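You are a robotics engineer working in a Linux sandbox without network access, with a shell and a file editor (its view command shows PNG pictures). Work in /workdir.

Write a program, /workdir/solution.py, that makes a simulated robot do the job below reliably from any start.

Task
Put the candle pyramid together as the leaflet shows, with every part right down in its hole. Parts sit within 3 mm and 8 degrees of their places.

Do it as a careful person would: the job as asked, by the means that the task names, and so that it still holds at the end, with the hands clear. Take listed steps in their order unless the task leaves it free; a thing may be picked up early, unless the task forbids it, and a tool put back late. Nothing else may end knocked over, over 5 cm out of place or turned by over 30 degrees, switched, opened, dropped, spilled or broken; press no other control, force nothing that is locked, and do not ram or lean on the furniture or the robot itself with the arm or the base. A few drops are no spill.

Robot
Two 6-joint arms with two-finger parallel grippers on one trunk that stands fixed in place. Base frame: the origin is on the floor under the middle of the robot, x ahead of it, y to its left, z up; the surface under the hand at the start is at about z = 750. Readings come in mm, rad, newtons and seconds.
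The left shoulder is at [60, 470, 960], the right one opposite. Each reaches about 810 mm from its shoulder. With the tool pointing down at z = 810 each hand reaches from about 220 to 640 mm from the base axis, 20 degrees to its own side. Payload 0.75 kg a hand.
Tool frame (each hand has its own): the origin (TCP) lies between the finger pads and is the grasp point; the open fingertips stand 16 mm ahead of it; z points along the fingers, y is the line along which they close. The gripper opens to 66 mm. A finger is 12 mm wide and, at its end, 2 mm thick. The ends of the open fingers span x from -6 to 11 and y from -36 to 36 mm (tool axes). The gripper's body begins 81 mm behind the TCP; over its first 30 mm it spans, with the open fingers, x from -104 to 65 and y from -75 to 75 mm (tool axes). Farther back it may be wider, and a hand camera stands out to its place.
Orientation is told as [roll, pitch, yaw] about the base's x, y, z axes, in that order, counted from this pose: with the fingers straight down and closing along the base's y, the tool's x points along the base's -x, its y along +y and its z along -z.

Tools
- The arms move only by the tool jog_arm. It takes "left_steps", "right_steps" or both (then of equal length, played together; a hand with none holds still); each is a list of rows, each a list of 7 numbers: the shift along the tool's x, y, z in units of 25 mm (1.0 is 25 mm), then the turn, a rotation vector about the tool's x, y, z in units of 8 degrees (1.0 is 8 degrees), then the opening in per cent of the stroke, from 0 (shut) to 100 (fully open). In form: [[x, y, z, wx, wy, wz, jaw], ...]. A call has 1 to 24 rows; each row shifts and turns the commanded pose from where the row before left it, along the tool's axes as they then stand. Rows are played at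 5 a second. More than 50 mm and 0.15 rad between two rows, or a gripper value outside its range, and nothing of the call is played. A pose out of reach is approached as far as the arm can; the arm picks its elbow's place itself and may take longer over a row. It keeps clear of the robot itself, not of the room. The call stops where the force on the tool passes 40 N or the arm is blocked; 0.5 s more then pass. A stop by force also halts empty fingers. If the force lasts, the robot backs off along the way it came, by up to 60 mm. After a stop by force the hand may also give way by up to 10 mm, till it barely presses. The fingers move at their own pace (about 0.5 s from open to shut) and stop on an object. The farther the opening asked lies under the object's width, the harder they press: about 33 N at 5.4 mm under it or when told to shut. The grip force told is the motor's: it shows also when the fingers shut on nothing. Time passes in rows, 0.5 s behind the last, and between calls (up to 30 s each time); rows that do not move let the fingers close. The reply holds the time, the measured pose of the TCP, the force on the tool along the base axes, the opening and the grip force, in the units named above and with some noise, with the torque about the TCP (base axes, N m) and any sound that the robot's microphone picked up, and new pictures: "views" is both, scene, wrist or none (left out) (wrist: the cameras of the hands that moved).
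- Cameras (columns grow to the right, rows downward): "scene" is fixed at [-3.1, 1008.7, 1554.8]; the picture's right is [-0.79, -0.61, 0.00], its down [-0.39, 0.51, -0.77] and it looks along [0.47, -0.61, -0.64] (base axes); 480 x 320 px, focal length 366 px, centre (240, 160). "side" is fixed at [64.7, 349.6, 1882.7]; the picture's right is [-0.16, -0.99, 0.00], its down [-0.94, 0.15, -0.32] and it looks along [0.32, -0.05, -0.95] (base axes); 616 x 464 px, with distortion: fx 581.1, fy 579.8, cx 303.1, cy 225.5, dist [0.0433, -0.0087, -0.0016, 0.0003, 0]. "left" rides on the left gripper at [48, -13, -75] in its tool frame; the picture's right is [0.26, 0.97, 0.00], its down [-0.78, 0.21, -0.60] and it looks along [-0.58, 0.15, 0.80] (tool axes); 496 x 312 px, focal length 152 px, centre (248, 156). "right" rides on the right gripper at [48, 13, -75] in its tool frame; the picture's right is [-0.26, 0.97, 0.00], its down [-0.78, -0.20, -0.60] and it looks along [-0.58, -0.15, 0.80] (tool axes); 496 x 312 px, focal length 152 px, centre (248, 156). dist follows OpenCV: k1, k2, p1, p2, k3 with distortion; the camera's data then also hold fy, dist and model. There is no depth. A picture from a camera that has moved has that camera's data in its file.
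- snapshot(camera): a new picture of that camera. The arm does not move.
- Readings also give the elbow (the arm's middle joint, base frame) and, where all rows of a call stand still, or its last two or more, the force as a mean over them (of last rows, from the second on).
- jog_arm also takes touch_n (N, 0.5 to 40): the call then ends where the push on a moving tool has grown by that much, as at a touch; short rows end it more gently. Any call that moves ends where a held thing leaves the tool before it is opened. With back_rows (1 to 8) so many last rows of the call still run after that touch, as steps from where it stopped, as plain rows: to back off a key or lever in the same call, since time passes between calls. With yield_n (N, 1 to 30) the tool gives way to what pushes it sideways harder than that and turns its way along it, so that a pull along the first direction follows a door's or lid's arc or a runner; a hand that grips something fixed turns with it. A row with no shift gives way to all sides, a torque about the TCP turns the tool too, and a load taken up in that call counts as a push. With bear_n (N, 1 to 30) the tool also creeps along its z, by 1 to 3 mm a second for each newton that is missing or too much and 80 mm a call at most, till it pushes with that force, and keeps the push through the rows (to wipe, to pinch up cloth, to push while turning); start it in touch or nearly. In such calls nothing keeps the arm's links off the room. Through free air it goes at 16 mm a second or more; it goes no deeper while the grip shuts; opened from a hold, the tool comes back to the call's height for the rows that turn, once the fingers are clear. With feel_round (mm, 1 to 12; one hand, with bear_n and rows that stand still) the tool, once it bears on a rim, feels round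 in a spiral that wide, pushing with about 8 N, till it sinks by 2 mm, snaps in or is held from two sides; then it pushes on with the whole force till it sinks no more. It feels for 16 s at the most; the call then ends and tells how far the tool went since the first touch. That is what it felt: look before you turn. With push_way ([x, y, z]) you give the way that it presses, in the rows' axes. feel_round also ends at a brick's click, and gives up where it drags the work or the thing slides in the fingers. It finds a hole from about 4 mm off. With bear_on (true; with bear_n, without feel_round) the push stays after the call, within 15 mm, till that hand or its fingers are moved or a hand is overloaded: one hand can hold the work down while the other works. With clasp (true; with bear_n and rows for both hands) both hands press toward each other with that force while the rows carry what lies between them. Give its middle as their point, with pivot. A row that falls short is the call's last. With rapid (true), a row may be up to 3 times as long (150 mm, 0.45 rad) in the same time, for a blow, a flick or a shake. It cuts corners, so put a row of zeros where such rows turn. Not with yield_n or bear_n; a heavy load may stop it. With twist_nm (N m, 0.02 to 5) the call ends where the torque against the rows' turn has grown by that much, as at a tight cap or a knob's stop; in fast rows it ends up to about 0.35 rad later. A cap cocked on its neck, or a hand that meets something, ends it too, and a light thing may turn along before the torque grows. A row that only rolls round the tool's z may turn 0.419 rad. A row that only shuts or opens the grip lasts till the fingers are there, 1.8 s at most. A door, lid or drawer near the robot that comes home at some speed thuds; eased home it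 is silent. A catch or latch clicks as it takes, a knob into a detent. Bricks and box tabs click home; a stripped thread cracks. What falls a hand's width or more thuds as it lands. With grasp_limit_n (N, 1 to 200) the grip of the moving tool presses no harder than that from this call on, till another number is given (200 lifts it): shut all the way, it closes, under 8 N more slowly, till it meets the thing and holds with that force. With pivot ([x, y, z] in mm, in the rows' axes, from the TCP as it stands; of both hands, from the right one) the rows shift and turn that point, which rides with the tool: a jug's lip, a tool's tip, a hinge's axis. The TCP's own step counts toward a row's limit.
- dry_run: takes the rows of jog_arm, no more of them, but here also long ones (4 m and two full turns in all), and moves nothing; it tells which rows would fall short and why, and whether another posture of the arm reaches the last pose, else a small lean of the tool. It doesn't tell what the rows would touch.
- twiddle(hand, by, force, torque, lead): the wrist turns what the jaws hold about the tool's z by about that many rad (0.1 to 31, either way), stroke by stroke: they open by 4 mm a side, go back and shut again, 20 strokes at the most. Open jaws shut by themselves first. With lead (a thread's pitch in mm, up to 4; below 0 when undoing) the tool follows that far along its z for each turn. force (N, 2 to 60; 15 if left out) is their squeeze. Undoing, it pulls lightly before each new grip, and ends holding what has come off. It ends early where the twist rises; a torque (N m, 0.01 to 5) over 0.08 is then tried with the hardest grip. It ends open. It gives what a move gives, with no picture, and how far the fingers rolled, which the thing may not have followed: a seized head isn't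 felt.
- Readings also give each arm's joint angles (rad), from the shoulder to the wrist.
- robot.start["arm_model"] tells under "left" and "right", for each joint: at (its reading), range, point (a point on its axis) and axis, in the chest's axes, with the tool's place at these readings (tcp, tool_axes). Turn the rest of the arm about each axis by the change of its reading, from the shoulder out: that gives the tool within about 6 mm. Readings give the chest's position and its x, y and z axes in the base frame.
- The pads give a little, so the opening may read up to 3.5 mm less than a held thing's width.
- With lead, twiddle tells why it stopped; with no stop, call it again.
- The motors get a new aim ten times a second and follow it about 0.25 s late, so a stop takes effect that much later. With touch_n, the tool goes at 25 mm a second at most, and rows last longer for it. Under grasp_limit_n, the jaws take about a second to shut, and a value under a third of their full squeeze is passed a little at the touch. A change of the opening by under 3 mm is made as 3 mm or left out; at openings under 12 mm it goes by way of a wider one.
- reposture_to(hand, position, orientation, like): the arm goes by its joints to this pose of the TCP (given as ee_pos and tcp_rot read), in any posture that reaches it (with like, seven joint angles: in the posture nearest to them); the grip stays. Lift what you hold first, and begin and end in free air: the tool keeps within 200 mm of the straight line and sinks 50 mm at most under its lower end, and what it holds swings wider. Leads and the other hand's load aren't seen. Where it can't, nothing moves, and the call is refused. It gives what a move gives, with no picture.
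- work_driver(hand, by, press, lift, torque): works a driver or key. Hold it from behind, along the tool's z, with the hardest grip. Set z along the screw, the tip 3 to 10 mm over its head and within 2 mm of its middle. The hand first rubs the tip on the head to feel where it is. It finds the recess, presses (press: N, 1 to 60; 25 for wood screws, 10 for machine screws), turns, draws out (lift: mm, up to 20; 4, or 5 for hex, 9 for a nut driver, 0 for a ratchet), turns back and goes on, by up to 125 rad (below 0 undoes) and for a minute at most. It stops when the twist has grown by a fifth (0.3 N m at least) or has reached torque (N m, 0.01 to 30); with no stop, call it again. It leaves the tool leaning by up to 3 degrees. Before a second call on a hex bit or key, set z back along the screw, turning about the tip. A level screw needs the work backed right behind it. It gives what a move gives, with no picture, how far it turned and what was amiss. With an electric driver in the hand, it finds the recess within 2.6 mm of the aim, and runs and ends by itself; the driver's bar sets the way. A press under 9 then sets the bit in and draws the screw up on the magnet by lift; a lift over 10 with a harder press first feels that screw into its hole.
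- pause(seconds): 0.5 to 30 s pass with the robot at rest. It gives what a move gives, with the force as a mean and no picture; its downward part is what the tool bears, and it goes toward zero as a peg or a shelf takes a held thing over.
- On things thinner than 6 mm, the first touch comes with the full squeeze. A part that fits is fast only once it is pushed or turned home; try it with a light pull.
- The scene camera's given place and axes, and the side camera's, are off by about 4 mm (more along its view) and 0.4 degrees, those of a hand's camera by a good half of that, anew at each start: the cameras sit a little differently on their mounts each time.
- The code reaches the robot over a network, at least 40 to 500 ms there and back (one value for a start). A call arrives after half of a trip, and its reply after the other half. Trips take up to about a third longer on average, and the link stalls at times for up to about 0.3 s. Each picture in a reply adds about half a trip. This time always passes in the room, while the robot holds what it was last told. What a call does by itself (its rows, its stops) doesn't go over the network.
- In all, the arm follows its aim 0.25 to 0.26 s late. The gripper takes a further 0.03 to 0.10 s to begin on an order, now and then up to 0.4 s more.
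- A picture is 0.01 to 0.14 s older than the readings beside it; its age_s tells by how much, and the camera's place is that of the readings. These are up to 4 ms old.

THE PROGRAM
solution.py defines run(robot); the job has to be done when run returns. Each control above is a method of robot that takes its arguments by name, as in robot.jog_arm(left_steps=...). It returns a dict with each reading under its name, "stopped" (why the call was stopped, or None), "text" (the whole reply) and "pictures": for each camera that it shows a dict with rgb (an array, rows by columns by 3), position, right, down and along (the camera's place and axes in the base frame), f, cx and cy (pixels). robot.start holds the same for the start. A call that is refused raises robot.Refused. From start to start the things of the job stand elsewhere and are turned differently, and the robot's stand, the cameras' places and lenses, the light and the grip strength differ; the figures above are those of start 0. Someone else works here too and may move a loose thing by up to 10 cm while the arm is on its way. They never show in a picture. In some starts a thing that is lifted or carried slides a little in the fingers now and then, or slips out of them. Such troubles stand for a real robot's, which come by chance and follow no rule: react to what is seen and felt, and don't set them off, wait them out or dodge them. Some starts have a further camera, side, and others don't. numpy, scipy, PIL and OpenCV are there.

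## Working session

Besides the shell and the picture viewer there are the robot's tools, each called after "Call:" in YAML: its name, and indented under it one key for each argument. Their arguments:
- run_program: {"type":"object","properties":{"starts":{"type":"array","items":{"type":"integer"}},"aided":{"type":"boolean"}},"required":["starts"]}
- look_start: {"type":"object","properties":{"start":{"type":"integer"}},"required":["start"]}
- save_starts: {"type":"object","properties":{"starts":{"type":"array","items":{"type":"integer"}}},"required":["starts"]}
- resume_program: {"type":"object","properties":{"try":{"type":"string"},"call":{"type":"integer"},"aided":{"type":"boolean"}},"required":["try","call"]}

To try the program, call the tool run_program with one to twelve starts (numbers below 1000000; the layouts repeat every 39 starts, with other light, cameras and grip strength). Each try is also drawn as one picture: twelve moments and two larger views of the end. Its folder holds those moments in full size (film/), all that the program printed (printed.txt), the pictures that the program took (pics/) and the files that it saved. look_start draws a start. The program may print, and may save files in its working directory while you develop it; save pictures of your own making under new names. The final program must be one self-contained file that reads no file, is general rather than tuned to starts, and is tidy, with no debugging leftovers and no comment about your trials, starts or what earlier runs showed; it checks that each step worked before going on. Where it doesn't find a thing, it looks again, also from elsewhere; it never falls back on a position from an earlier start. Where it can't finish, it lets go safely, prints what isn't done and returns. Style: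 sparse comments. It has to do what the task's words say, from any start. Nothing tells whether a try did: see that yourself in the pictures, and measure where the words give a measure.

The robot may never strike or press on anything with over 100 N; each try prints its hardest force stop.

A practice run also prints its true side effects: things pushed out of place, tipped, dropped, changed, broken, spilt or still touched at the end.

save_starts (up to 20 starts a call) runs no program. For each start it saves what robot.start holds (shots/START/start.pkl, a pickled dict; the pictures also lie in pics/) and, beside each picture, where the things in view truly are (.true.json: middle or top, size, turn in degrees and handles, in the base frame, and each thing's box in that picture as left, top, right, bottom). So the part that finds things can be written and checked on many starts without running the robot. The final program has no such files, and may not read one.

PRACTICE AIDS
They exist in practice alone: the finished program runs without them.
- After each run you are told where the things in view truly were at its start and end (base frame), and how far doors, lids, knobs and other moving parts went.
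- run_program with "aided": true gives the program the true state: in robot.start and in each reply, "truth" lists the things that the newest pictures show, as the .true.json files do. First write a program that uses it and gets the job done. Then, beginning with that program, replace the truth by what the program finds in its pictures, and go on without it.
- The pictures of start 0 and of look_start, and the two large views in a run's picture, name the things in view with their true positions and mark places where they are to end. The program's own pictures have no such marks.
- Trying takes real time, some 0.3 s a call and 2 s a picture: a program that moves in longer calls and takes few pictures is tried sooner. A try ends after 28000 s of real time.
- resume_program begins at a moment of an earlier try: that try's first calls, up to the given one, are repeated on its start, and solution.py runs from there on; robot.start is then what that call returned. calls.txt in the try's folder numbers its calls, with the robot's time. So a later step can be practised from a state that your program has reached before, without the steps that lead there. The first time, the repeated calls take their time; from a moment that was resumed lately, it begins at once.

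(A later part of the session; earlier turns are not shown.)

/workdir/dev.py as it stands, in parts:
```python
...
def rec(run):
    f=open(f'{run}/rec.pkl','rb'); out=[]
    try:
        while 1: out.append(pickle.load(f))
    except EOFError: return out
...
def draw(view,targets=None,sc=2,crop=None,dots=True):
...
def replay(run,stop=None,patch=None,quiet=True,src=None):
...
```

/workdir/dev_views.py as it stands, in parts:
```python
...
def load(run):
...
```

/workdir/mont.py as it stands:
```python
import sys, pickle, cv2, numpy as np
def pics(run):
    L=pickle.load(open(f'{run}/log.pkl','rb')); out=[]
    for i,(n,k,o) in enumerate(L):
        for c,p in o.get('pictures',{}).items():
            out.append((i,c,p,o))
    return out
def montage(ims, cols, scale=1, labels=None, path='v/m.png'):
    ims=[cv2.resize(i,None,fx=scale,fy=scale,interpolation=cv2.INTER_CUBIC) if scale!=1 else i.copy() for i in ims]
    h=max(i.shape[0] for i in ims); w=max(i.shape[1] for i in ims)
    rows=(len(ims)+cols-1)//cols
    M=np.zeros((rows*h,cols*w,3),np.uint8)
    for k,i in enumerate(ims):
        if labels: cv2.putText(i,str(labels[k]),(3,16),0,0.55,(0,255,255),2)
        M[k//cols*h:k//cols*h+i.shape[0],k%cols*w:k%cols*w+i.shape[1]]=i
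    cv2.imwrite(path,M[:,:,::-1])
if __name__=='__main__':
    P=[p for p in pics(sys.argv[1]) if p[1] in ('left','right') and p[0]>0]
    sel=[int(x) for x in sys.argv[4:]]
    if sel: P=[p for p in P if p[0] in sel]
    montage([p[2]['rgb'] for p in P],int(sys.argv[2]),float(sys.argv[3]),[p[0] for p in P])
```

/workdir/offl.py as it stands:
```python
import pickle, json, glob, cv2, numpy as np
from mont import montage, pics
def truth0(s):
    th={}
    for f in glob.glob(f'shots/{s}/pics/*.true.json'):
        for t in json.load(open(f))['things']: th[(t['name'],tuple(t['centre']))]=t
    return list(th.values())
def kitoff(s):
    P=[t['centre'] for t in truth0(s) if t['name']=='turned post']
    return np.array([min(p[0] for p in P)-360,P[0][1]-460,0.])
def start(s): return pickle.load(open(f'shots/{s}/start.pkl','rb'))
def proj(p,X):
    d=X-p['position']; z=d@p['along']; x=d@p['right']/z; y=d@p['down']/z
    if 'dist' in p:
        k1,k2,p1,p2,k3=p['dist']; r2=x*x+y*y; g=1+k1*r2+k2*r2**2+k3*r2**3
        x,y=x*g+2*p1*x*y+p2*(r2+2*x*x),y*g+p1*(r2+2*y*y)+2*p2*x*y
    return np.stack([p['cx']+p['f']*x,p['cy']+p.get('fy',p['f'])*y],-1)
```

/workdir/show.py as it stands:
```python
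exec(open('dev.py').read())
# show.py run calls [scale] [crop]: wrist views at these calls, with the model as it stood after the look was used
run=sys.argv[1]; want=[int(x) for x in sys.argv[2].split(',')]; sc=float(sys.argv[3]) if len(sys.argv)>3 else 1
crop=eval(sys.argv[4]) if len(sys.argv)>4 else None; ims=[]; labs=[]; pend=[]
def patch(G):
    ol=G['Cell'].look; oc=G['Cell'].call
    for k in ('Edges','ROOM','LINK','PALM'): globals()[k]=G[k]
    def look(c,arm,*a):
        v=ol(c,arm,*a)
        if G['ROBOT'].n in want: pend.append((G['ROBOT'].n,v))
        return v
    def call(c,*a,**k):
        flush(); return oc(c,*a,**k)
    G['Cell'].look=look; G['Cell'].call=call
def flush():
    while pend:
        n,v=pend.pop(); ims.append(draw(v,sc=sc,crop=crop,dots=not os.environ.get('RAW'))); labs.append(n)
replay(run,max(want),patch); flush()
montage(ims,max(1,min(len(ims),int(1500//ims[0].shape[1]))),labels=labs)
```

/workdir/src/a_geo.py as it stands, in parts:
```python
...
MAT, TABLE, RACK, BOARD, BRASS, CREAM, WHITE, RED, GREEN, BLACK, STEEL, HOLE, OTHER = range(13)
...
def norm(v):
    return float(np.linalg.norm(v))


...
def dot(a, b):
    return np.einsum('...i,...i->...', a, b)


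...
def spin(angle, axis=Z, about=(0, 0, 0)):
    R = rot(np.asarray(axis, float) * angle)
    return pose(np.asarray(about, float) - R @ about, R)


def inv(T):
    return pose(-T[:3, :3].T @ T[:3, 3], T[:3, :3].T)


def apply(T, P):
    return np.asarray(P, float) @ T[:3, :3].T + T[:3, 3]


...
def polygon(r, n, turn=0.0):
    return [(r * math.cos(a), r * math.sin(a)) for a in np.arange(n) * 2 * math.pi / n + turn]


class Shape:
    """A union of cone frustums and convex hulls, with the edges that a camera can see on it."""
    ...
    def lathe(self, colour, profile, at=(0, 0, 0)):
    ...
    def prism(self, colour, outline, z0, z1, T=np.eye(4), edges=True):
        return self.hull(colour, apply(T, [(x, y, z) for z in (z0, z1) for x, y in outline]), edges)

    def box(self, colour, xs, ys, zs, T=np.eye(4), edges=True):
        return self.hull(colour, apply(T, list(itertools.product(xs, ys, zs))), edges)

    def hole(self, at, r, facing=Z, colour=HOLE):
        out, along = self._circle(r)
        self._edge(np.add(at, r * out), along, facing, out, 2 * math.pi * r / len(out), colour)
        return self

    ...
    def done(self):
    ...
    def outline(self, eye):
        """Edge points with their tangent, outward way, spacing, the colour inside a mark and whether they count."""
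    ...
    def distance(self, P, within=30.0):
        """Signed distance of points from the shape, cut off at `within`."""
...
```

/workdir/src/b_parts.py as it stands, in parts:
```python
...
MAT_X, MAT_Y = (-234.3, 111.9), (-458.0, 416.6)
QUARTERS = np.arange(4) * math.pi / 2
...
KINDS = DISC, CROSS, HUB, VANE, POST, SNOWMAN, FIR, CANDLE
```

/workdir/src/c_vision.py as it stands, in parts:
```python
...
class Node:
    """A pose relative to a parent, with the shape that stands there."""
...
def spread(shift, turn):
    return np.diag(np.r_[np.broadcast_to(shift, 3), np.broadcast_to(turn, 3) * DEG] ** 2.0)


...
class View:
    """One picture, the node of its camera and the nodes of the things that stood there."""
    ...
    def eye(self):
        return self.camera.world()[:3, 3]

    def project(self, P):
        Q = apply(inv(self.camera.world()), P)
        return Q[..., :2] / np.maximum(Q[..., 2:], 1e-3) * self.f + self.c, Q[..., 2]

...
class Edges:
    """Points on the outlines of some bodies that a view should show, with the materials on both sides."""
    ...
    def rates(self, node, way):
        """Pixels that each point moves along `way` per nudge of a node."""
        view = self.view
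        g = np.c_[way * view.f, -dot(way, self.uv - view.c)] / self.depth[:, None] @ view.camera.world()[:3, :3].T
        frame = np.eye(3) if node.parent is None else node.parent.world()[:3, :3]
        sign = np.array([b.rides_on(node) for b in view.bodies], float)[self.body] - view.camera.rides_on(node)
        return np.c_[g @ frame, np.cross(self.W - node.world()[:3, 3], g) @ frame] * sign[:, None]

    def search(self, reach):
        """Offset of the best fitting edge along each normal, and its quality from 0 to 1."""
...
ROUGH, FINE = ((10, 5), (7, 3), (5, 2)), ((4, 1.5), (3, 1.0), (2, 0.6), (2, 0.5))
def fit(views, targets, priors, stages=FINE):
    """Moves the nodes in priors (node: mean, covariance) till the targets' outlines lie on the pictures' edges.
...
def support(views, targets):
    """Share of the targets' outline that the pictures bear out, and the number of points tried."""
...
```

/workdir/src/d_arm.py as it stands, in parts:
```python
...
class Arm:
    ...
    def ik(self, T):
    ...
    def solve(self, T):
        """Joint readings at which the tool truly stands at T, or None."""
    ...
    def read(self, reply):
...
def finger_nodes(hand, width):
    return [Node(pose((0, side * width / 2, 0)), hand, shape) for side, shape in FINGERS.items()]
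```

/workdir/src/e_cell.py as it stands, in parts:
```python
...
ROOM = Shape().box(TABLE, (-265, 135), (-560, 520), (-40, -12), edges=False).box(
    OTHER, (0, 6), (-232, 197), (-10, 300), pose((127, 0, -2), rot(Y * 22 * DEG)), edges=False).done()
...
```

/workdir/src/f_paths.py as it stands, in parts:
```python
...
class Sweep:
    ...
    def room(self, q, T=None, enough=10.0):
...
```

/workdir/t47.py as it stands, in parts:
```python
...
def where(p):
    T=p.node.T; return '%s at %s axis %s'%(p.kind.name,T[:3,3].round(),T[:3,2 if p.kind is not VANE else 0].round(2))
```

```bash
cd /workdir && cat > pk.py <<'EOF'
import re,glob,sys,numpy as np
from collections import defaultdict
D=defaultdict(list)
for d in sorted(sum((glob.glob('runs/%s*'%p) for p in sys.argv[1:]),[])):
    kind=None; last=None
    for l in open(d+'/trace.txt'):
        n,_,s=l.partition(' ')
        if d.endswith('024_start22') and int(n)>480: break
        if s.startswith('== take'): kind=s.split()[2][:5]+('R' if ' r [' in s else '')
        if s.startswith('-- leave'): final='final' in s; tool=int(re.search(r'tool (\d+)',s)[1])
        m=re.match(r' (o|P) (\[.*?\]).*?(?:off (\[.*\]))?$',s.strip('\n'))
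        if m:
            v=np.array(eval(m[2]),float); v[:2]+=eval(m[3]) if m[3] else 0
            if m[1]=='P' and last is not None and final: D[kind].append((d[5:8]+d[14:],last,v,tool))
            last=v if m[1]=='o' else None
R=np.array([[.9,-.43],[.43,.9]])
G={'post':13.2,'candl':10,'fir':8,'snowm':8,'vane':15,'snow':18.7,'cross':17.8}
for k,L in D.items():
    if k not in G: continue
    ok=np.array([p[2][2]<G[k]-2.5 for p in L]); o=np.array([R@p[1][:2] for p in L]); P=np.array([np.r_[R@p[2][:2],p[2][2]-G[k]] for p in L])
    f=lambda a:'%s±%s'%(a.mean(0).round(1),a.std(0).round(1)) if len(a) else '-'
    print(k,'ok',ok.sum(),'aim',f(o[ok]),'in',f(P[ok]),'| fail',(~ok).sum(),'aim',f(o[~ok]),'P',f(P[~ok]))
    if k in('post','candl'):
        for r in sorted({p[0] for p in L}):
            m=np.array([p[0]==r for p in L]); print('    ',r,(ok&m).sum(),'in',f(P[ok&m][:,:2]),'fail',(~ok&m).sum(),f(P[~ok&m]))
EOF
python pk.py 023 024; python - <<'EOF'
import json,glob
t=json.load(open(glob.glob('/workdir/shots/22/pics/*scene.true.json')[0]))
t=t if isinstance(t,list) else t.get('things',t)
print({x['name']:x.get('size') for x in t})
EOF
python show.py runs/024_start22 "447,460,462,477,482" 2 "(148,30,348,200)" >/dev/null 2>&1; ls v | tail -3
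```

```text
snow ok 6 aim [-0.1 -0.1]±[0.3 0.2] in [-0.6 -0.3 -4.9]±[0.3 0.2 0.7] | fail 0 aim - P -
fir ok 6 aim [ 0.2 -0.1]±[0.8 0.3] in [-0.   0.1 -4.9]±[0.5 0.4 1.2] | fail 5 aim [-0.  -0.2]±[0.3 0.4] P [-1.6 -1.6 -0.8]±[2.  2.  0.6]
snowm ok 6 aim [-0.1  0. ]±[0.7 0.2] in [-0.3  0.2 -5.2]±[0.5 0.6 1.2] | fail 9 aim [ 0.4 -0. ]±[0.7 0.5] P [ 1.3  0.2 -0.5]±[1.1 0.5 0.7]
post ok 24 aim [-0.2  0. ]±[0.6 0.4] in [-0.9 -0.  -5.1]±[0.3 0.4 0.9] | fail 31 aim [0.3 0.1]±[0.6 0.4] P [1.8 0.4 1.6]±[1.1 0.5 1.4]
     02322 4 in [-0.8 -0.3]±[0.2 0.3] fail 6 [2.  0.3 1.8]±[0.6 0.3 1.1]
     02335 4 in [-0.8  0.2]±[0.2 0.1] fail 6 [2.3 0.1 1.9]±[1.7 0.6 1.8]
     0240 4 in [-1.1 -0.4]±[0.2 0.4] fail 4 [2.  0.4 2.3]±[0.4 0.4 0.5]
     02421 4 in [-0.8  0.2]±[0.4 0.4] fail 4 [1.2 0.1 1. ]±[1.3 0.4 1.6]
     02422 4 in [-1.1  0.1]±[0.3 0.3] fail 10 [1.6 0.7 1.2]±[0.8 0.5 1.1]
     02435 4 in [-0.6  0.2]±[0.2 0.2] fail 1 [1.9 0.2 1.5]±[0. 0. 0.]
cross ok 5 aim [0.1 0.1]±[0.1 0.3] in [-1.   0.1 -5.7]±[0.5 0.6 1.6] | fail 0 aim - P -
candl ok 21 aim [ 0.  -0.1]±[0.6 0.5] in [-0.3 -0.4 -4.3]±[1.  1.  1.4] | fail 51 aim [ 0. -0.]±[1.  0.7] P [1.3 0.  0.9]±[1.5 1.  1.8]
     02322 4 in [-0.1  0.1]±[1.2 1. ] fail 11 [ 1.2 -0.2  1.2]±[0.9 0.8 1.9]
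     02335 4 in [-0.7 -0.6]±[0.7 0.4] fail 8 [0.8 0.1 0.8]±[1.3 0.6 2.5]
     0240 5 in [-0.2 -0.7]±[0.8 1.2] fail 9 [ 1.4 -1.1  1.4]±[1.5 1.1 1.9]
     02421 4 in [-0.6 -0.4]±[1.3 1.2] fail 22 [1.6 0.6 0.5]±[1.8 0.8 1. ]
     02435 4 in [-0.1 -0.2]±[0.3 0.3] fail 1 [2.1 0.3 2.7]±[0. 0. 0.]
vane ok 30 aim [0. 0.]±[0.4 0.4] in [ 0.2  0.2 -5. ]±[0.6 0.5 1.4] | fail 13 aim [ 0.1 -0.1]±[0.3 0.2] P [ 0.3 -0.4 -1.2]±[0.7 0.6 0.8]
{'snow disc': [102.0, 102.0, 49.0], 'wooden fir': [27.0, 26.0, 65.0], 'wooden snowman': [27.0, 26.0, 63.0], 'turned post': [17.0, 16.0, 143.0], 'pyramid candle': [14.0, 14.0, 71.0], 'cross frame': [118.0, 118.0, 11.0], 'hub shaft': [68.0, 67.0, 173.0], 'wooden vane': [112.0, 40.0, 33.0]}
side6.png
snowman.txt
vane.txt
```

View /workdir/v/m.png

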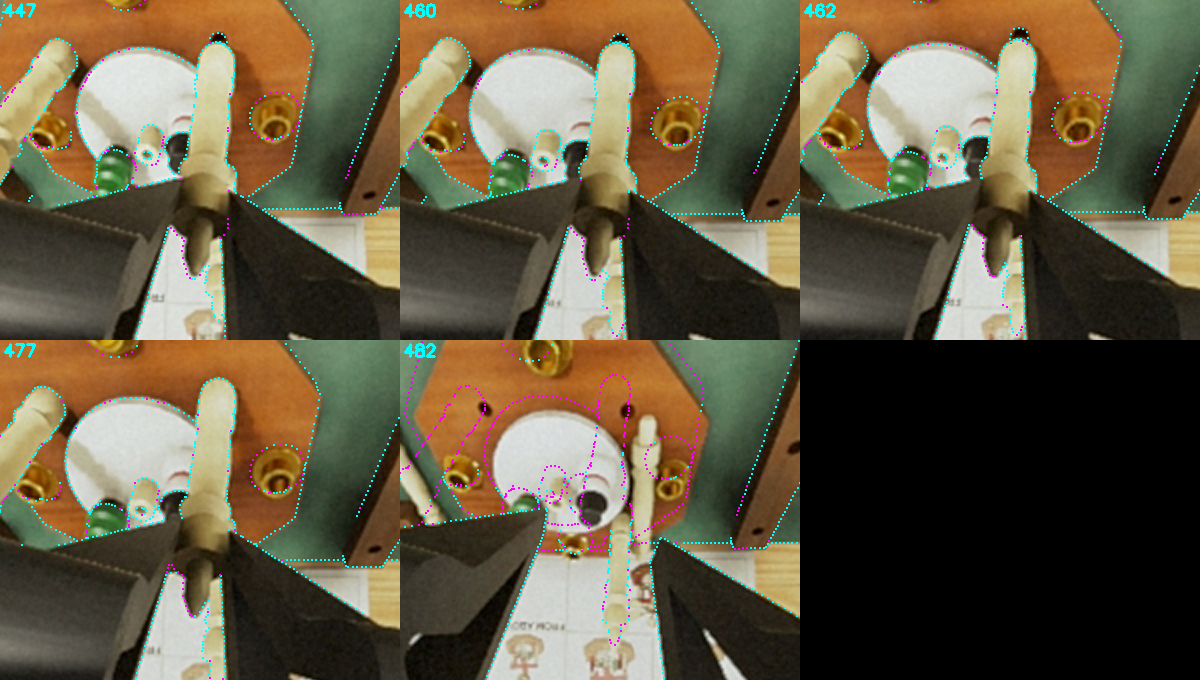

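```bash
cd /workdir && cat > fl.py <<'EOF'
import pickle,sys,numpy as np
d,a,b=sys.argv[1],int(sys.argv[2]),int(sys.argv[3]); side=(sys.argv[4:] or ['left'])[0]
f=open('runs/%s/rec.pkl'%d,'rb'); n=-1
while n<b:
    name,k,o=pickle.load(f); n+=1
    if n>=a and isinstance(o,dict):
        if name=='snapshot':
            t=[(x['name'][-6:],np.round(x.get('middle',x.get('top'))).astype(int).tolist()) for x in o.get('truth',[]) if len(sys.argv)>5 and any(w in x['name'] for w in sys.argv[5].split(','))]
            print(n,'snap',t); continue
        r=k.get(side+'_steps',[])
        print(n,name[:4],len(r),'t%.1f'%o['time'],o[side+'_ee_pos'],np.round(np.degrees(o[side+'_tcp_rot']),1),'F',o[side+'_force'],'w',o[side+'_gripper_width'],[l for l in o['text'].split('\n') if 'sound' in l or 'heard' in l or 'microph' in l],o['stopped'] or '')
EOF
python fl.py 024_start22 474 483 left post,disc; grep -n "" runs/024_start22/calls.txt | sed -n '480,483p' | cut -c1-200
```

```text
474 jog_ 3 t756.7 [476.5, 336.7, 915.8] [ -0.4 -22.7 -19.4] F [1.5, -0.2, -0.8] w 15.1 [] 
480:480 765.3 s jog_arm
481:481 768.1 s jog_arm
482:482 768.5 s snapshot
483:483 770.2 s reposture_toAttributeError: 'NoneType' object has no attribute 'rint'

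The above exception was the direct cause of the following exception:

Traceback (most recent call last):
  File "/workdir/fl.py", line 8, in <module>
    t=[(x['name'][-6:],np.round(x.get('middle',x.get('top'))).astype(int).tolist()) for x in o.get('truth',[]) if len(sys.argv)>5 and any(w in x['name'] for w in sys.argv[5].split(','))]
                       ~~~~~~~~^^^^^^^^^^^^^^^^^^^^^^^^^^^^^^
TypeError: loop of ufunc does not support argument 0 of type NoneType which has no callable rint method
```

```bash
cd /workdir && sed -i "s/np.round(x.get('middle',x.get('top'))).astype(int).tolist()/[v for k_,v in x.items() if 'mid' in k_ or k_=='top'][0]/" fl.py && python fl.py 024_start22 474 483 left post,disc
```

```text
474 jog_ 3 t756.7 [476.5, 336.7, 915.8] [ -0.4 -22.7 -19.4] F [1.5, -0.2, -0.8] w 15.1 [] Traceback (most recent call last):
  File "/workdir/fl.py", line 8, in <module>
    t=[(x['name'][-6:],[v for k_,v in x.items() if 'mid' in k_ or k_=='top'][0]) for x in o.get('truth',[]) if len(sys.argv)>5 and any(w in x['name'] for w in sys.argv[5].split(','))]
                       ~~~~~~~~~~~~~~~~~~~~~~~~~~~~~~~~~~~~~~~~~~~~~~~~~~~~~^^^
IndexError: list index out of range
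```

```bash
cd /workdir && cat t42.py | head -8 | cut -c1-260; sed -i "s/\[v for k_,v in x.items() if 'mid' in k_ or k_=='top'\]\[0\]/[[round(u) for u in v] for v in x.values() if isinstance(v,list) and len(v)==3][0]/" fl.py && python fl.py 024_start22 474 483 left post,disc
```

```text
exec(open('dev.py').read())
R=rec(sys.argv[1]); seen={}
for n,(name,k,o) in enumerate(R):
    if isinstance(o,dict):
        for t in o.get('truth') or []:
            if n==0 or n>int(sys.argv[2]): seen[(t.get('name'),t.get('id'),n>0)]=t
for k,t in seen.items(): print(k[2],str(t)[:170])
474 jog_ 3 t756.7 [476.5, 336.7, 915.8] [ -0.4 -22.7 -19.4] F [1.5, -0.2, -0.8] w 15.1 [] 
475 snap [('w disc', [524, 290, 793]), ('d post', [479, 338, 855]), ('d post', [572, 339, 838]), ('d post', [476, 242, 838]), ('d post', [572, 242, 838])]
476 jog_ 5 t759.5 [475.8, 336.3, 907.2] [ -0.3 -21.7 -19.4] F [1.4, -0.1, -0.9] w 15.1 [] 
477 snap [('w disc', [524, 290, 793]), ('d post', [477, 338, 847]), ('d post', [572, 339, 838]), ('d post', [476, 242, 838]), ('d post', [572, 242, 838])]
478 jog_ 4 t762.0 [474.9, 336.6, 901.6] [ -0.3 -22.7 -19.5] F [-0.4, -1.2, -0.2] w 15.1 [] 
479 jog_ 3 t763.6 [474.5, 336.8, 900.7] [ -0.3 -22.8 -19.5] F [-0.2, 0.2, -0.3] w 15.1 [] 
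480 jog_ 3 t765.3 [474.5, 336.8, 900.7] [ -0.3 -22.8 -19.5] F [0.5, -0.1, -0.1] w 38.0 ['heard: thud'] 
481 jog_ 9 t768.1 [461.7, 340.7, 938.6] [ -0.4 -22.7 -19.6] F [-0.1, -0.4, -0.5] w 38.0 [] 
482 snap [('w disc', [534, 293, 793]), ('d post', [562, 356, 790]), ('d post', [585, 338, 838]), ('d post', [546, 148, 770]), ('d post', [616, 173, 780])]
483 repo 0 t770.2 [461.7, 340.6, 938.6] [ -0.4 -22.7 -19.6] F [-0.1, 0.4, 0.2] w 38.0 [] 
```

```bash
cd /workdir && cat > tz.py <<'EOF'
import re,glob,sys,pickle,numpy as np
from collections import defaultdict
NAME={'post':('turned post',838,13.2),'candle':('pyramid candle',819,10),'fir':('wooden fir',821,8),'snowman':('wooden snowman',820,8),'snow':('snow disc',793,18.7),'cross':('cross frame',897,17.8),'hub':('hub shaft',887,100.4),'vane':('wooden vane',951,15)}
D=defaultdict(list)
for d in sorted(sum((glob.glob('runs/%s*'%p) for p in sys.argv[1:]),[])):
    want={}
    for l in open(d+'/trace.txt'):
        n,_,s=l.partition(' ')
        if d.endswith('024_start22') and int(n)>480: break
        if s.startswith('== take'): kind=s.split()[2]
        if s.startswith('-- leave'): final='final' in s
        m=re.match(r' (o|P) (\[.*?\])',s)
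        if m and final: want[int(n)]=(kind,m[1],eval(m[2])[2])
    f=open(d+'/rec.pkl','rb'); n=-1; hand={}
    while n<max(want):
        name,k,o=pickle.load(f); n+=1
        if n in want:
            kind,tag,z=want[n]; nm,z0,g=NAME[kind]
            c=[[v for v in x.values() if isinstance(v,list) and len(v)==3][0][2]-z0 for x in o.get('truth',[]) if x['name']==nm]
            c=[v for v in c if abs(v-z)<5 and v>2]
            if c: D[kind,'o' if tag=='o' else 'rim' if abs(z-g)<4 and z>g-2.5 else 'in'].append((z,min(c,key=lambda v:abs(v-z))))
for k in sorted(D):
    a=np.array(D[k]); e=a[:,0]-a[:,1]
    print(k,len(a),'est-true %.1f±%.1f'%(e.mean(),e.std()),'true z pct',np.percentile(a[:,1],[10,50,90]).round(1) if k[1]=='rim' else '')
EOF
python tz.py 023 024; cat dev.py | grep -n "^def \|^class "; grep -n "def replay" -A22 dev.py | cut -c1-170
```

```text
('candle', 'in') 27 est-true -1.1±1.6 true z pct 
('candle', 'o') 152 est-true -1.5±1.3 true z pct 
('candle', 'rim') 46 est-true -2.0±1.2 true z pct [11. 13. 14.]
('cross', 'in') 5 est-true -0.5±0.1 true z pct 
('cross', 'o') 12 est-true -0.5±0.3 true z pct 
('fir', 'in') 5 est-true -0.4±0.7 true z pct 
('fir', 'o') 25 est-true 0.0±0.7 true z pct 
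('fir', 'rim') 5 est-true 1.0±1.0 true z pct [6.  6.  6.6]
('hub', 'in') 10 est-true -2.4±0.9 true z pct 
('hub', 'o') 28 est-true -2.5±0.9 true z pct 
('post', 'in') 27 est-true -1.0±1.1 true z pct 
('post', 'o') 129 est-true -0.6±1.2 true z pct 
('post', 'rim') 29 est-true -0.4±1.1 true z pct [15. 15. 15.]
('snow', 'in') 6 est-true -1.2±0.8 true z pct 
('snow', 'o') 15 est-true -1.1±0.9 true z pct 
('snowman', 'in') 4 est-true -0.7±1.1 true z pct 
('snowman', 'o') 34 est-true 0.4±0.7 true z pct 
('snowman', 'rim') 9 est-true 1.5±0.7 true z pct [6. 6. 6.]
('vane', 'in') 24 est-true 2.4±1.3 true z pct 
('vane', 'o') 64 est-true 2.4±1.2 true z pct 
('vane', 'rim') 9 est-true 2.7±1.2 true z pct [11. 11. 13.]
6:def rec(run):
11:def dec(o):
14:def draw(view,targets=None,sc=2,crop=None,dots=True):
23:class Done(BaseException): pass
24:class Replay:
38:def replay(run,stop=None,patch=None,quiet=True,src=None):
38:def replay(run,stop=None,patch=None,quiet=True,src=None):
39-    import io,contextlib
40-    G={'__name__':'sol'}; exec(compile(open(src or run+'/solution.py').read(),'sol.py','exec'),G); r=Replay(run,stop); G['ROBOT']=r
41-    if patch: patch(G)
42-    cwd=os.getcwd(); os.chdir('/tmp')
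43-    try:
44-        with contextlib.redirect_stdout(io.StringIO() if quiet else sys.stdout): G['run'](r)
45-    except Done as e:
46-        tb=e.__traceback__; G['FRAMES']=[]
47-        while tb: G['FRAMES'].append(tb.tb_frame); tb=tb.tb_next
48-    except Exception as e: print('ended by',repr(e))
49-    finally: os.chdir(cwd)
50-    if r.bad: print('diverged',r.bad)
51-    return G
```

```bash
cd /workdir && cat > t51.py <<'EOF'
exec(open('dev.py').read())
V=sum((pickle.load(open('views_%s.pkl'%s,'rb'))[::2] for s in ('35','0')),[])
KN={k.name:k for k in KINDS}
RK=[(-45.5, 170, 144.5, 15.1, 19.2), (-45.7, -245, 144.5, 15, 15.5), (64.5, -175.1, 19.9, 19.9, 29.5),(-170.4, -135, 20.1, 20.1, 19.1), (-192.8, 15.2, 12.6, 35.2, 7.3)]
P=dict(top=19.8,R=110.6,cup=83.1,fr=17,fz=21.3,cr=8.5,cz=34.5,ci=7,br=10.8,bz=25.6,hr=4.9,h0=19.2,h1=15.5,h3=19.1,h4=7.3,y0=170,y1=-245,x3=-170.4,y3=-135,x4=-192.8,mx0=-234.3,mx1=111.9)
SIG=dict(top=.15,cup=.15,cz=.5)
def shapes(p):
    k=Shape(4.0).box(MAT,(p['mx0'],p['mx1']),MAT_Y,(-2,0)); rk=[list(r) for r in RK]
    for n in p:
        if n[0] in 'hxy' and n[1:].isdigit(): rk[int(n[1])][{'x':0,'y':1,'h':4}[n[0]]]=p[n]
    rk+=[(-185 + 89.5 * i, 262.6, 12, 21.9, 14.3) for i in range(2)]+[(-185 + 84.7 * i, -322.8, 12, 21.9, 14.3) for i in range(4)]
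    for x,y,a,b,h in rk: k.box(RACK,(x-a,x+a),(y-b,y+b),(0,h))
    s=k; s.prism(BOARD, polygon(p['R'], 8, math.pi / 8), 0, p['top'])
    for a in QUARTERS:
        s.hole(apply(spin(a), (48, 48, p['top'])), p['hr']); at=apply(spin(a),(p['cup'],0,0))
        s.lathe(BRASS, [(p['fr'], p['top']), (p['fr'], p['fz']), (p['cr'], p['fz']), (p['cr'], p['cz'])], at).hole(at+Z*p['cz'],p['ci'])
    s.lathe(BRASS, [(p['br'], p['top']), (p['br'], p['bz'])]).hole((0, 0, p['bz']), 3.0)
    return s.done()
views=[]
for d in V:
    hand=Node(d['hand']); kit=Node(d['kit']); bodies=[kit,Node(d['kit'],None,ROOM)]+finger_nodes(hand,d['width'])+[Node(inv(d['hand'])@T,hand,KN[n].shape) if h else Node(T,None,KN[n].shape) for n,T,h,s in d['parts']]
    views.append(View(dict(rgb=cv2.imdecode(d['png'],1),f=d['f'][0],cx=d['c'][0]+.5,cy=d['c'][1]+.5),Node(d['mount'],hand),d['mat'],bodies,hand))
names=list(P); P0=dict(P)
def pts(S,eye): return S.outline(eye)[0]
for it in range(4):
    S=shapes(P); Sd=[shapes({**P,n:P[n]+1e-3}) for n in names]; H=np.diag([1/SIG.get(n,1.5)**2 for n in names]); b=H@np.array([P0[n]-P[n] for n in names]); sc=[]
    for v in views:
        kit=v.bodies[0]; kit.shape=S; fit([v],[kit],{v.hand:(v.hand.T,spread(3,1))},FINE[1:] if it else ROUGH[2:]+FINE)
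        e=Edges(v,[kit])
        if len(e.uv)<60: continue
        r,q=e.search(3 if it<2 else 2); eye=apply(inv(kit.T),v.eye()); A=pts(S,eye); L=apply(inv(kit.T),e.W); idx=np.linalg.norm(L[:,None]-A[None],axis=2).argmin(1)
        g=e.rates(kit,e.normal)[:,:3]@kit.T[:3,:3]; cols=[]
        for s2 in Sd:
            B=pts(s2,eye); dd=(B-A)[idx]/1e-3 if len(B)==len(A) else 0*L
            cols.append(dot(g,np.where(np.abs(dd)<3,dd,0)))
        Jp=np.array(cols).T; Jv=np.c_[e.rates(v.hand,e.normal),np.ones(len(r))]; w=q/(1+(r/.8)**2)**2/.8**2/6
        Hv=Jv.T@(Jv*w[:,None])+np.diag([.1]*3+[3000]*3+[6]); C=Jp.T@(Jv*w[:,None]); K=C@np.linalg.inv(Hv)
        H+=Jp.T@(Jp*w[:,None])-K@C.T; b+=Jp.T@(w*r)-K@(Jv.T@(w*r)); sc.append(support([v],[kit])[0])
    x=np.linalg.solve(H,b)
    for n,dx in zip(names,x): P[n]+=dx*1.3
    print('%.3f'%np.mean(sc),' '.join('%s %.1f'%(n,P[n]) for n in names))
best=sorted(range(len(V)),key=lambda i:min(norm(views[i].eye()-apply(V[i]['kit'],apply(spin(a),(83,0,30)))) for a in QUARTERS))
S=shapes(P); ims=[]
for i in best[:12:4]:
    v=views[i]; v.bodies[0].shape=S; c=min((apply(V[i]['kit'],apply(spin(a),(83,0,28))) for a in QUARTERS),key=lambda c:norm(v.eye()-c)); u=np.clip(v.project(c)[0],40,(456,272)).astype(int)
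    ims.append(draw(v,[v.bodies[0]],5,(u[0]-40,u[1]-40,u[0]+40,u[1]+40)))
cv2.imwrite('v/m.png',np.hstack(ims)[...,::-1])
EOF
timeout 570 python t51.py
```

```text
0.797 top 19.7 R 110.4 cup 83.0 fr 16.3 fz 22.0 cr 9.1 cz 34.1 ci 7.1 br 11.0 bz 25.3 hr 5.0 h0 19.7 h1 15.8 h3 19.6 h4 8.0 y0 169.9 y1 -245.0 x3 -170.3 y3 -135.1 x4 -192.9 mx0 -234.4 mx1 112.3
0.826 top 19.7 R 110.3 cup 83.0 fr 15.6 fz 22.7 cr 9.5 cz 34.0 ci 7.2 br 11.1 bz 25.2 hr 5.0 h0 19.8 h1 15.8 h3 19.7 h4 8.1 y0 169.9 y1 -245.0 x3 -170.2 y3 -135.1 x4 -192.9 mx0 -234.4 mx1 112.5
0.850 top 19.7 R 110.2 cup 83.0 fr 15.2 fz 23.0 cr 9.7 cz 33.9 ci 7.2 br 11.1 bz 25.2 hr 5.0 h0 19.8 h1 15.8 h3 19.6 h4 8.1 y0 169.8 y1 -245.0 x3 -170.2 y3 -135.1 x4 -193.0 mx0 -234.4 mx1 112.6
0.859 top 19.8 R 110.2 cup 83.1 fr 15.0 fz 23.0 cr 9.8 cz 33.9 ci 7.2 br 11.1 bz 25.1 hr 5.0 h0 19.8 h1 15.9 h3 19.6 h4 8.1 y0 169.8 y1 -245.0 x3 -170.2 y3 -135.2 x4 -193.0 mx0 -234.4 mx1 112.7
```

View /workdir/v/m.png

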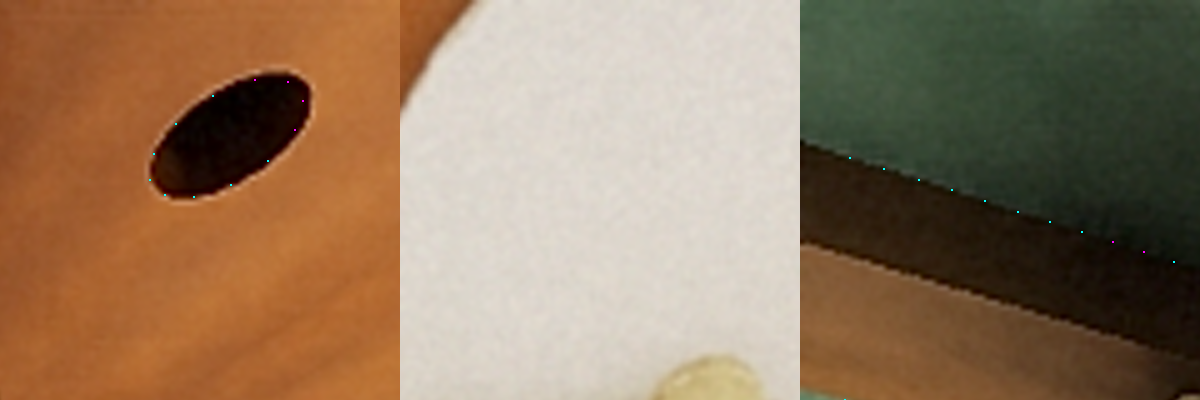

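```bash
cd /workdir && cat > t52.py <<'EOF'
exec(open('dev.py').read())
run,stop=sys.argv[1],int(sys.argv[2])
def worst(G,sw,q):
    P=apply(sw.arm.hand(q),sw.points); out=[]
    for shape,back,mid in sw.bodies:
        d=shape.distance(apply(back,P),40.0)-sw.margins; k=d.argmin()
        nm=next((x.name for x in G['KINDS'] if x.shape is shape),None) or next((n for n in ('KIT','BASE','ROOM','STAND','PALM','LINK','UNSEEN') if G.get(n) is shape),'finger')
        out.append((round(d[k],1),nm,sw.points[k].round().tolist()))
    return sorted(out)[:2]
def patch(G):
    route,solved,look=G['route'],G['solved'],G['Cell'].look
    def r(sw,a,b):
        try: return route(sw,a,b)
        except G['Trouble']:
            print(G['ROBOT'].n,'ROUTE',np.degrees(a).round(),worst(G,sw,a),'->',np.degrees(b).round(),worst(G,sw,b),'mid',[round(sw.room(a+(b-a)*s,enough=40.)) for s in np.linspace(0,1,9)],file=sys.stderr); raise
    def s(arm,T):
        try: return solved(arm,T)
        except G['Trouble']:
            q=arm.ik(T); print(G['ROBOT'].n,'REACH',None if q is None else np.degrees(q).round(),round(arm.upper+arm.fore-norm(T[:3,3]-T[:3,2]*arm.palm-arm.shoulder),1),np.degrees(arm.low).round(),np.degrees(arm.high).round(),file=sys.stderr); raise
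    def l(c,arm,*a,**k):
        v=look(c,arm,*a,**k)
        if not v.sure and not os.path.exists('/workdir/v/uns.png') and v.score==0: cv2.imwrite('/workdir/v/uns.png',v.rgb[...,::-1]); print('unsure',np.degrees(arm.q).round(),arm.hand()[:3,3].round(),file=sys.stderr)
        return v
    G['route'],G['solved'],G['Cell'].look=r,s,l
replay(run,stop,patch)
EOF
rm -f v/uns.png; (OMP_NUM_THREADS=1 timeout 1500 python t52.py runs/024_start0 1208 > o1.txt 2>&1 & OMP_NUM_THREADS=1 timeout 1500 python t52.py runs/024_start21 1762 > o2.txt 2>&1; wait); cut -c1-330 o1.txt o2.txt; grep -E "== take|-- leave" runs/024_start21/trace.txt | awk '$1>1440 && $1<1800'; grep -E "== take|-- leave" runs/024_start0/trace.txt | awk '$1>1160 && $1<1210'
```

```text
1198 ROUTE [-31.  61.  38. -34.  67.  67.] [(np.float64(9.7), 'KIT', [29.0, -2.0, 24.0]), (np.float64(33.0), 'LINK', [-17.0, 8.0, -90.0])] -> [ -12.   22.   77.    7.  105. -142.] [(np.float64(8.4), 'hub shaft', [39.0, -2.0, 18.0]), (np.float64(9.5), 'vane', [36.0, 2.0, 12.0])] mid [10, 24, 16, 1, 5, -2, -5, -5, 8]
1202 ROUTE [-31.  61.  38. -34.  67.  67.] [(np.float64(10.2), 'KIT', [29.0, -2.0, 24.0]), (np.float64(33.0), 'LINK', [-17.0, 8.0, -90.0])] -> [  29.    4.  142.   37.   31. -100.] [(np.float64(16.7), 'KIT', [29.0, 2.0, 24.0]), (np.float64(33.0), 'LINK', [-17.0, 8.0, -90.0])] mid [10, 11, -6, -6, -7, -9, 6, 21, 17]
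1206 ROUTE [-30.  61.  38. -34.  67.  67.] [(np.float64(10.7), 'KIT', [29.0, -2.0, 24.0]), (np.float64(33.0), 'LINK', [-17.0, 8.0, -90.0])] -> [-53.  32. 100. -42.  23.  -4.] [(np.float64(15.1), 'KIT', [-64.0, -11.0, 59.0]), (np.float64(27.1), 'ROOM', [-64.0, -11.0, 59.0])] mid [11, 14, 9, 13, 20, 19, 17, 16, 15]
1461 REACH [-51.  47.  30.  62. 107. -85.] 8.4 [-170.  -99.    7. -170.   11. -170.] [170.  65. 173. 170. 121. 170.]
unsure [-48.  45.  51.  45.  38. -54.] [ 583.   13. 1000.]
1680 REACH [-33.  45.  31.  -7.  96.  45.] 9.2 [-170.  -99.    7. -170.   11. -170.] [170.  65. 173. 170. 121. 170.]
1758 REACH [-32.  46.  31.   2.  93. -13.] 8.9 [-170.  -99.    7. -170.   11. -170.] [170.  65. 173. 170. 121. 170.]
1446 == take hub shaft l [119,-200,34] tilt 90 g [0,159] 60 tool 34 c 1 t 1787
1461 -- leave final [0,0,40] tool 60 c 1
1464 -- leave relay [64,-175,-1] tool 60 c 0.7
1508 == take hub shaft l [64,-175,-2] tilt 2 g [-2,162] 40 tool 42 c 0.1 t 1871
1523 -- leave final [0,0,40] tool 40 c 0.1
1589 == take vane l [-185,255,16] tilt 3 g [23,10] 0 tool 3 c 1.6 t 1967
1604 -- leave final [-24,10,185] tool 1 c 0.1
1666 == take vane l [-96,255,16] tilt 4 g [23,10] 10 tool 7 c 1.9 t 2087
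1680 -- leave final [1,-21,185] tool 11 c 0.3
1683 -- leave relay [-185,255,16] tool 6 c 1.2
1742 == take vane l [-185,257,19] tilt 5 g [23,10] 10 tool 5 c 0.5 t 2191
1758 -- leave final [18,-7,186] tool 11 c 0.3
1795 == take vane l [-148,-196,14] tilt 30 g [23,10] 10 tool 28 c 1.3 t 2287
1169 == take vane l [69,-316,16] tilt 3 g [23,11] 30 tool 27 c 3.9 t 2191
1197 -- leave final [-17,17,183] tool 31 c 0.4
1201 -- leave relay [-185,255,16] tool 25 c 3.3
```

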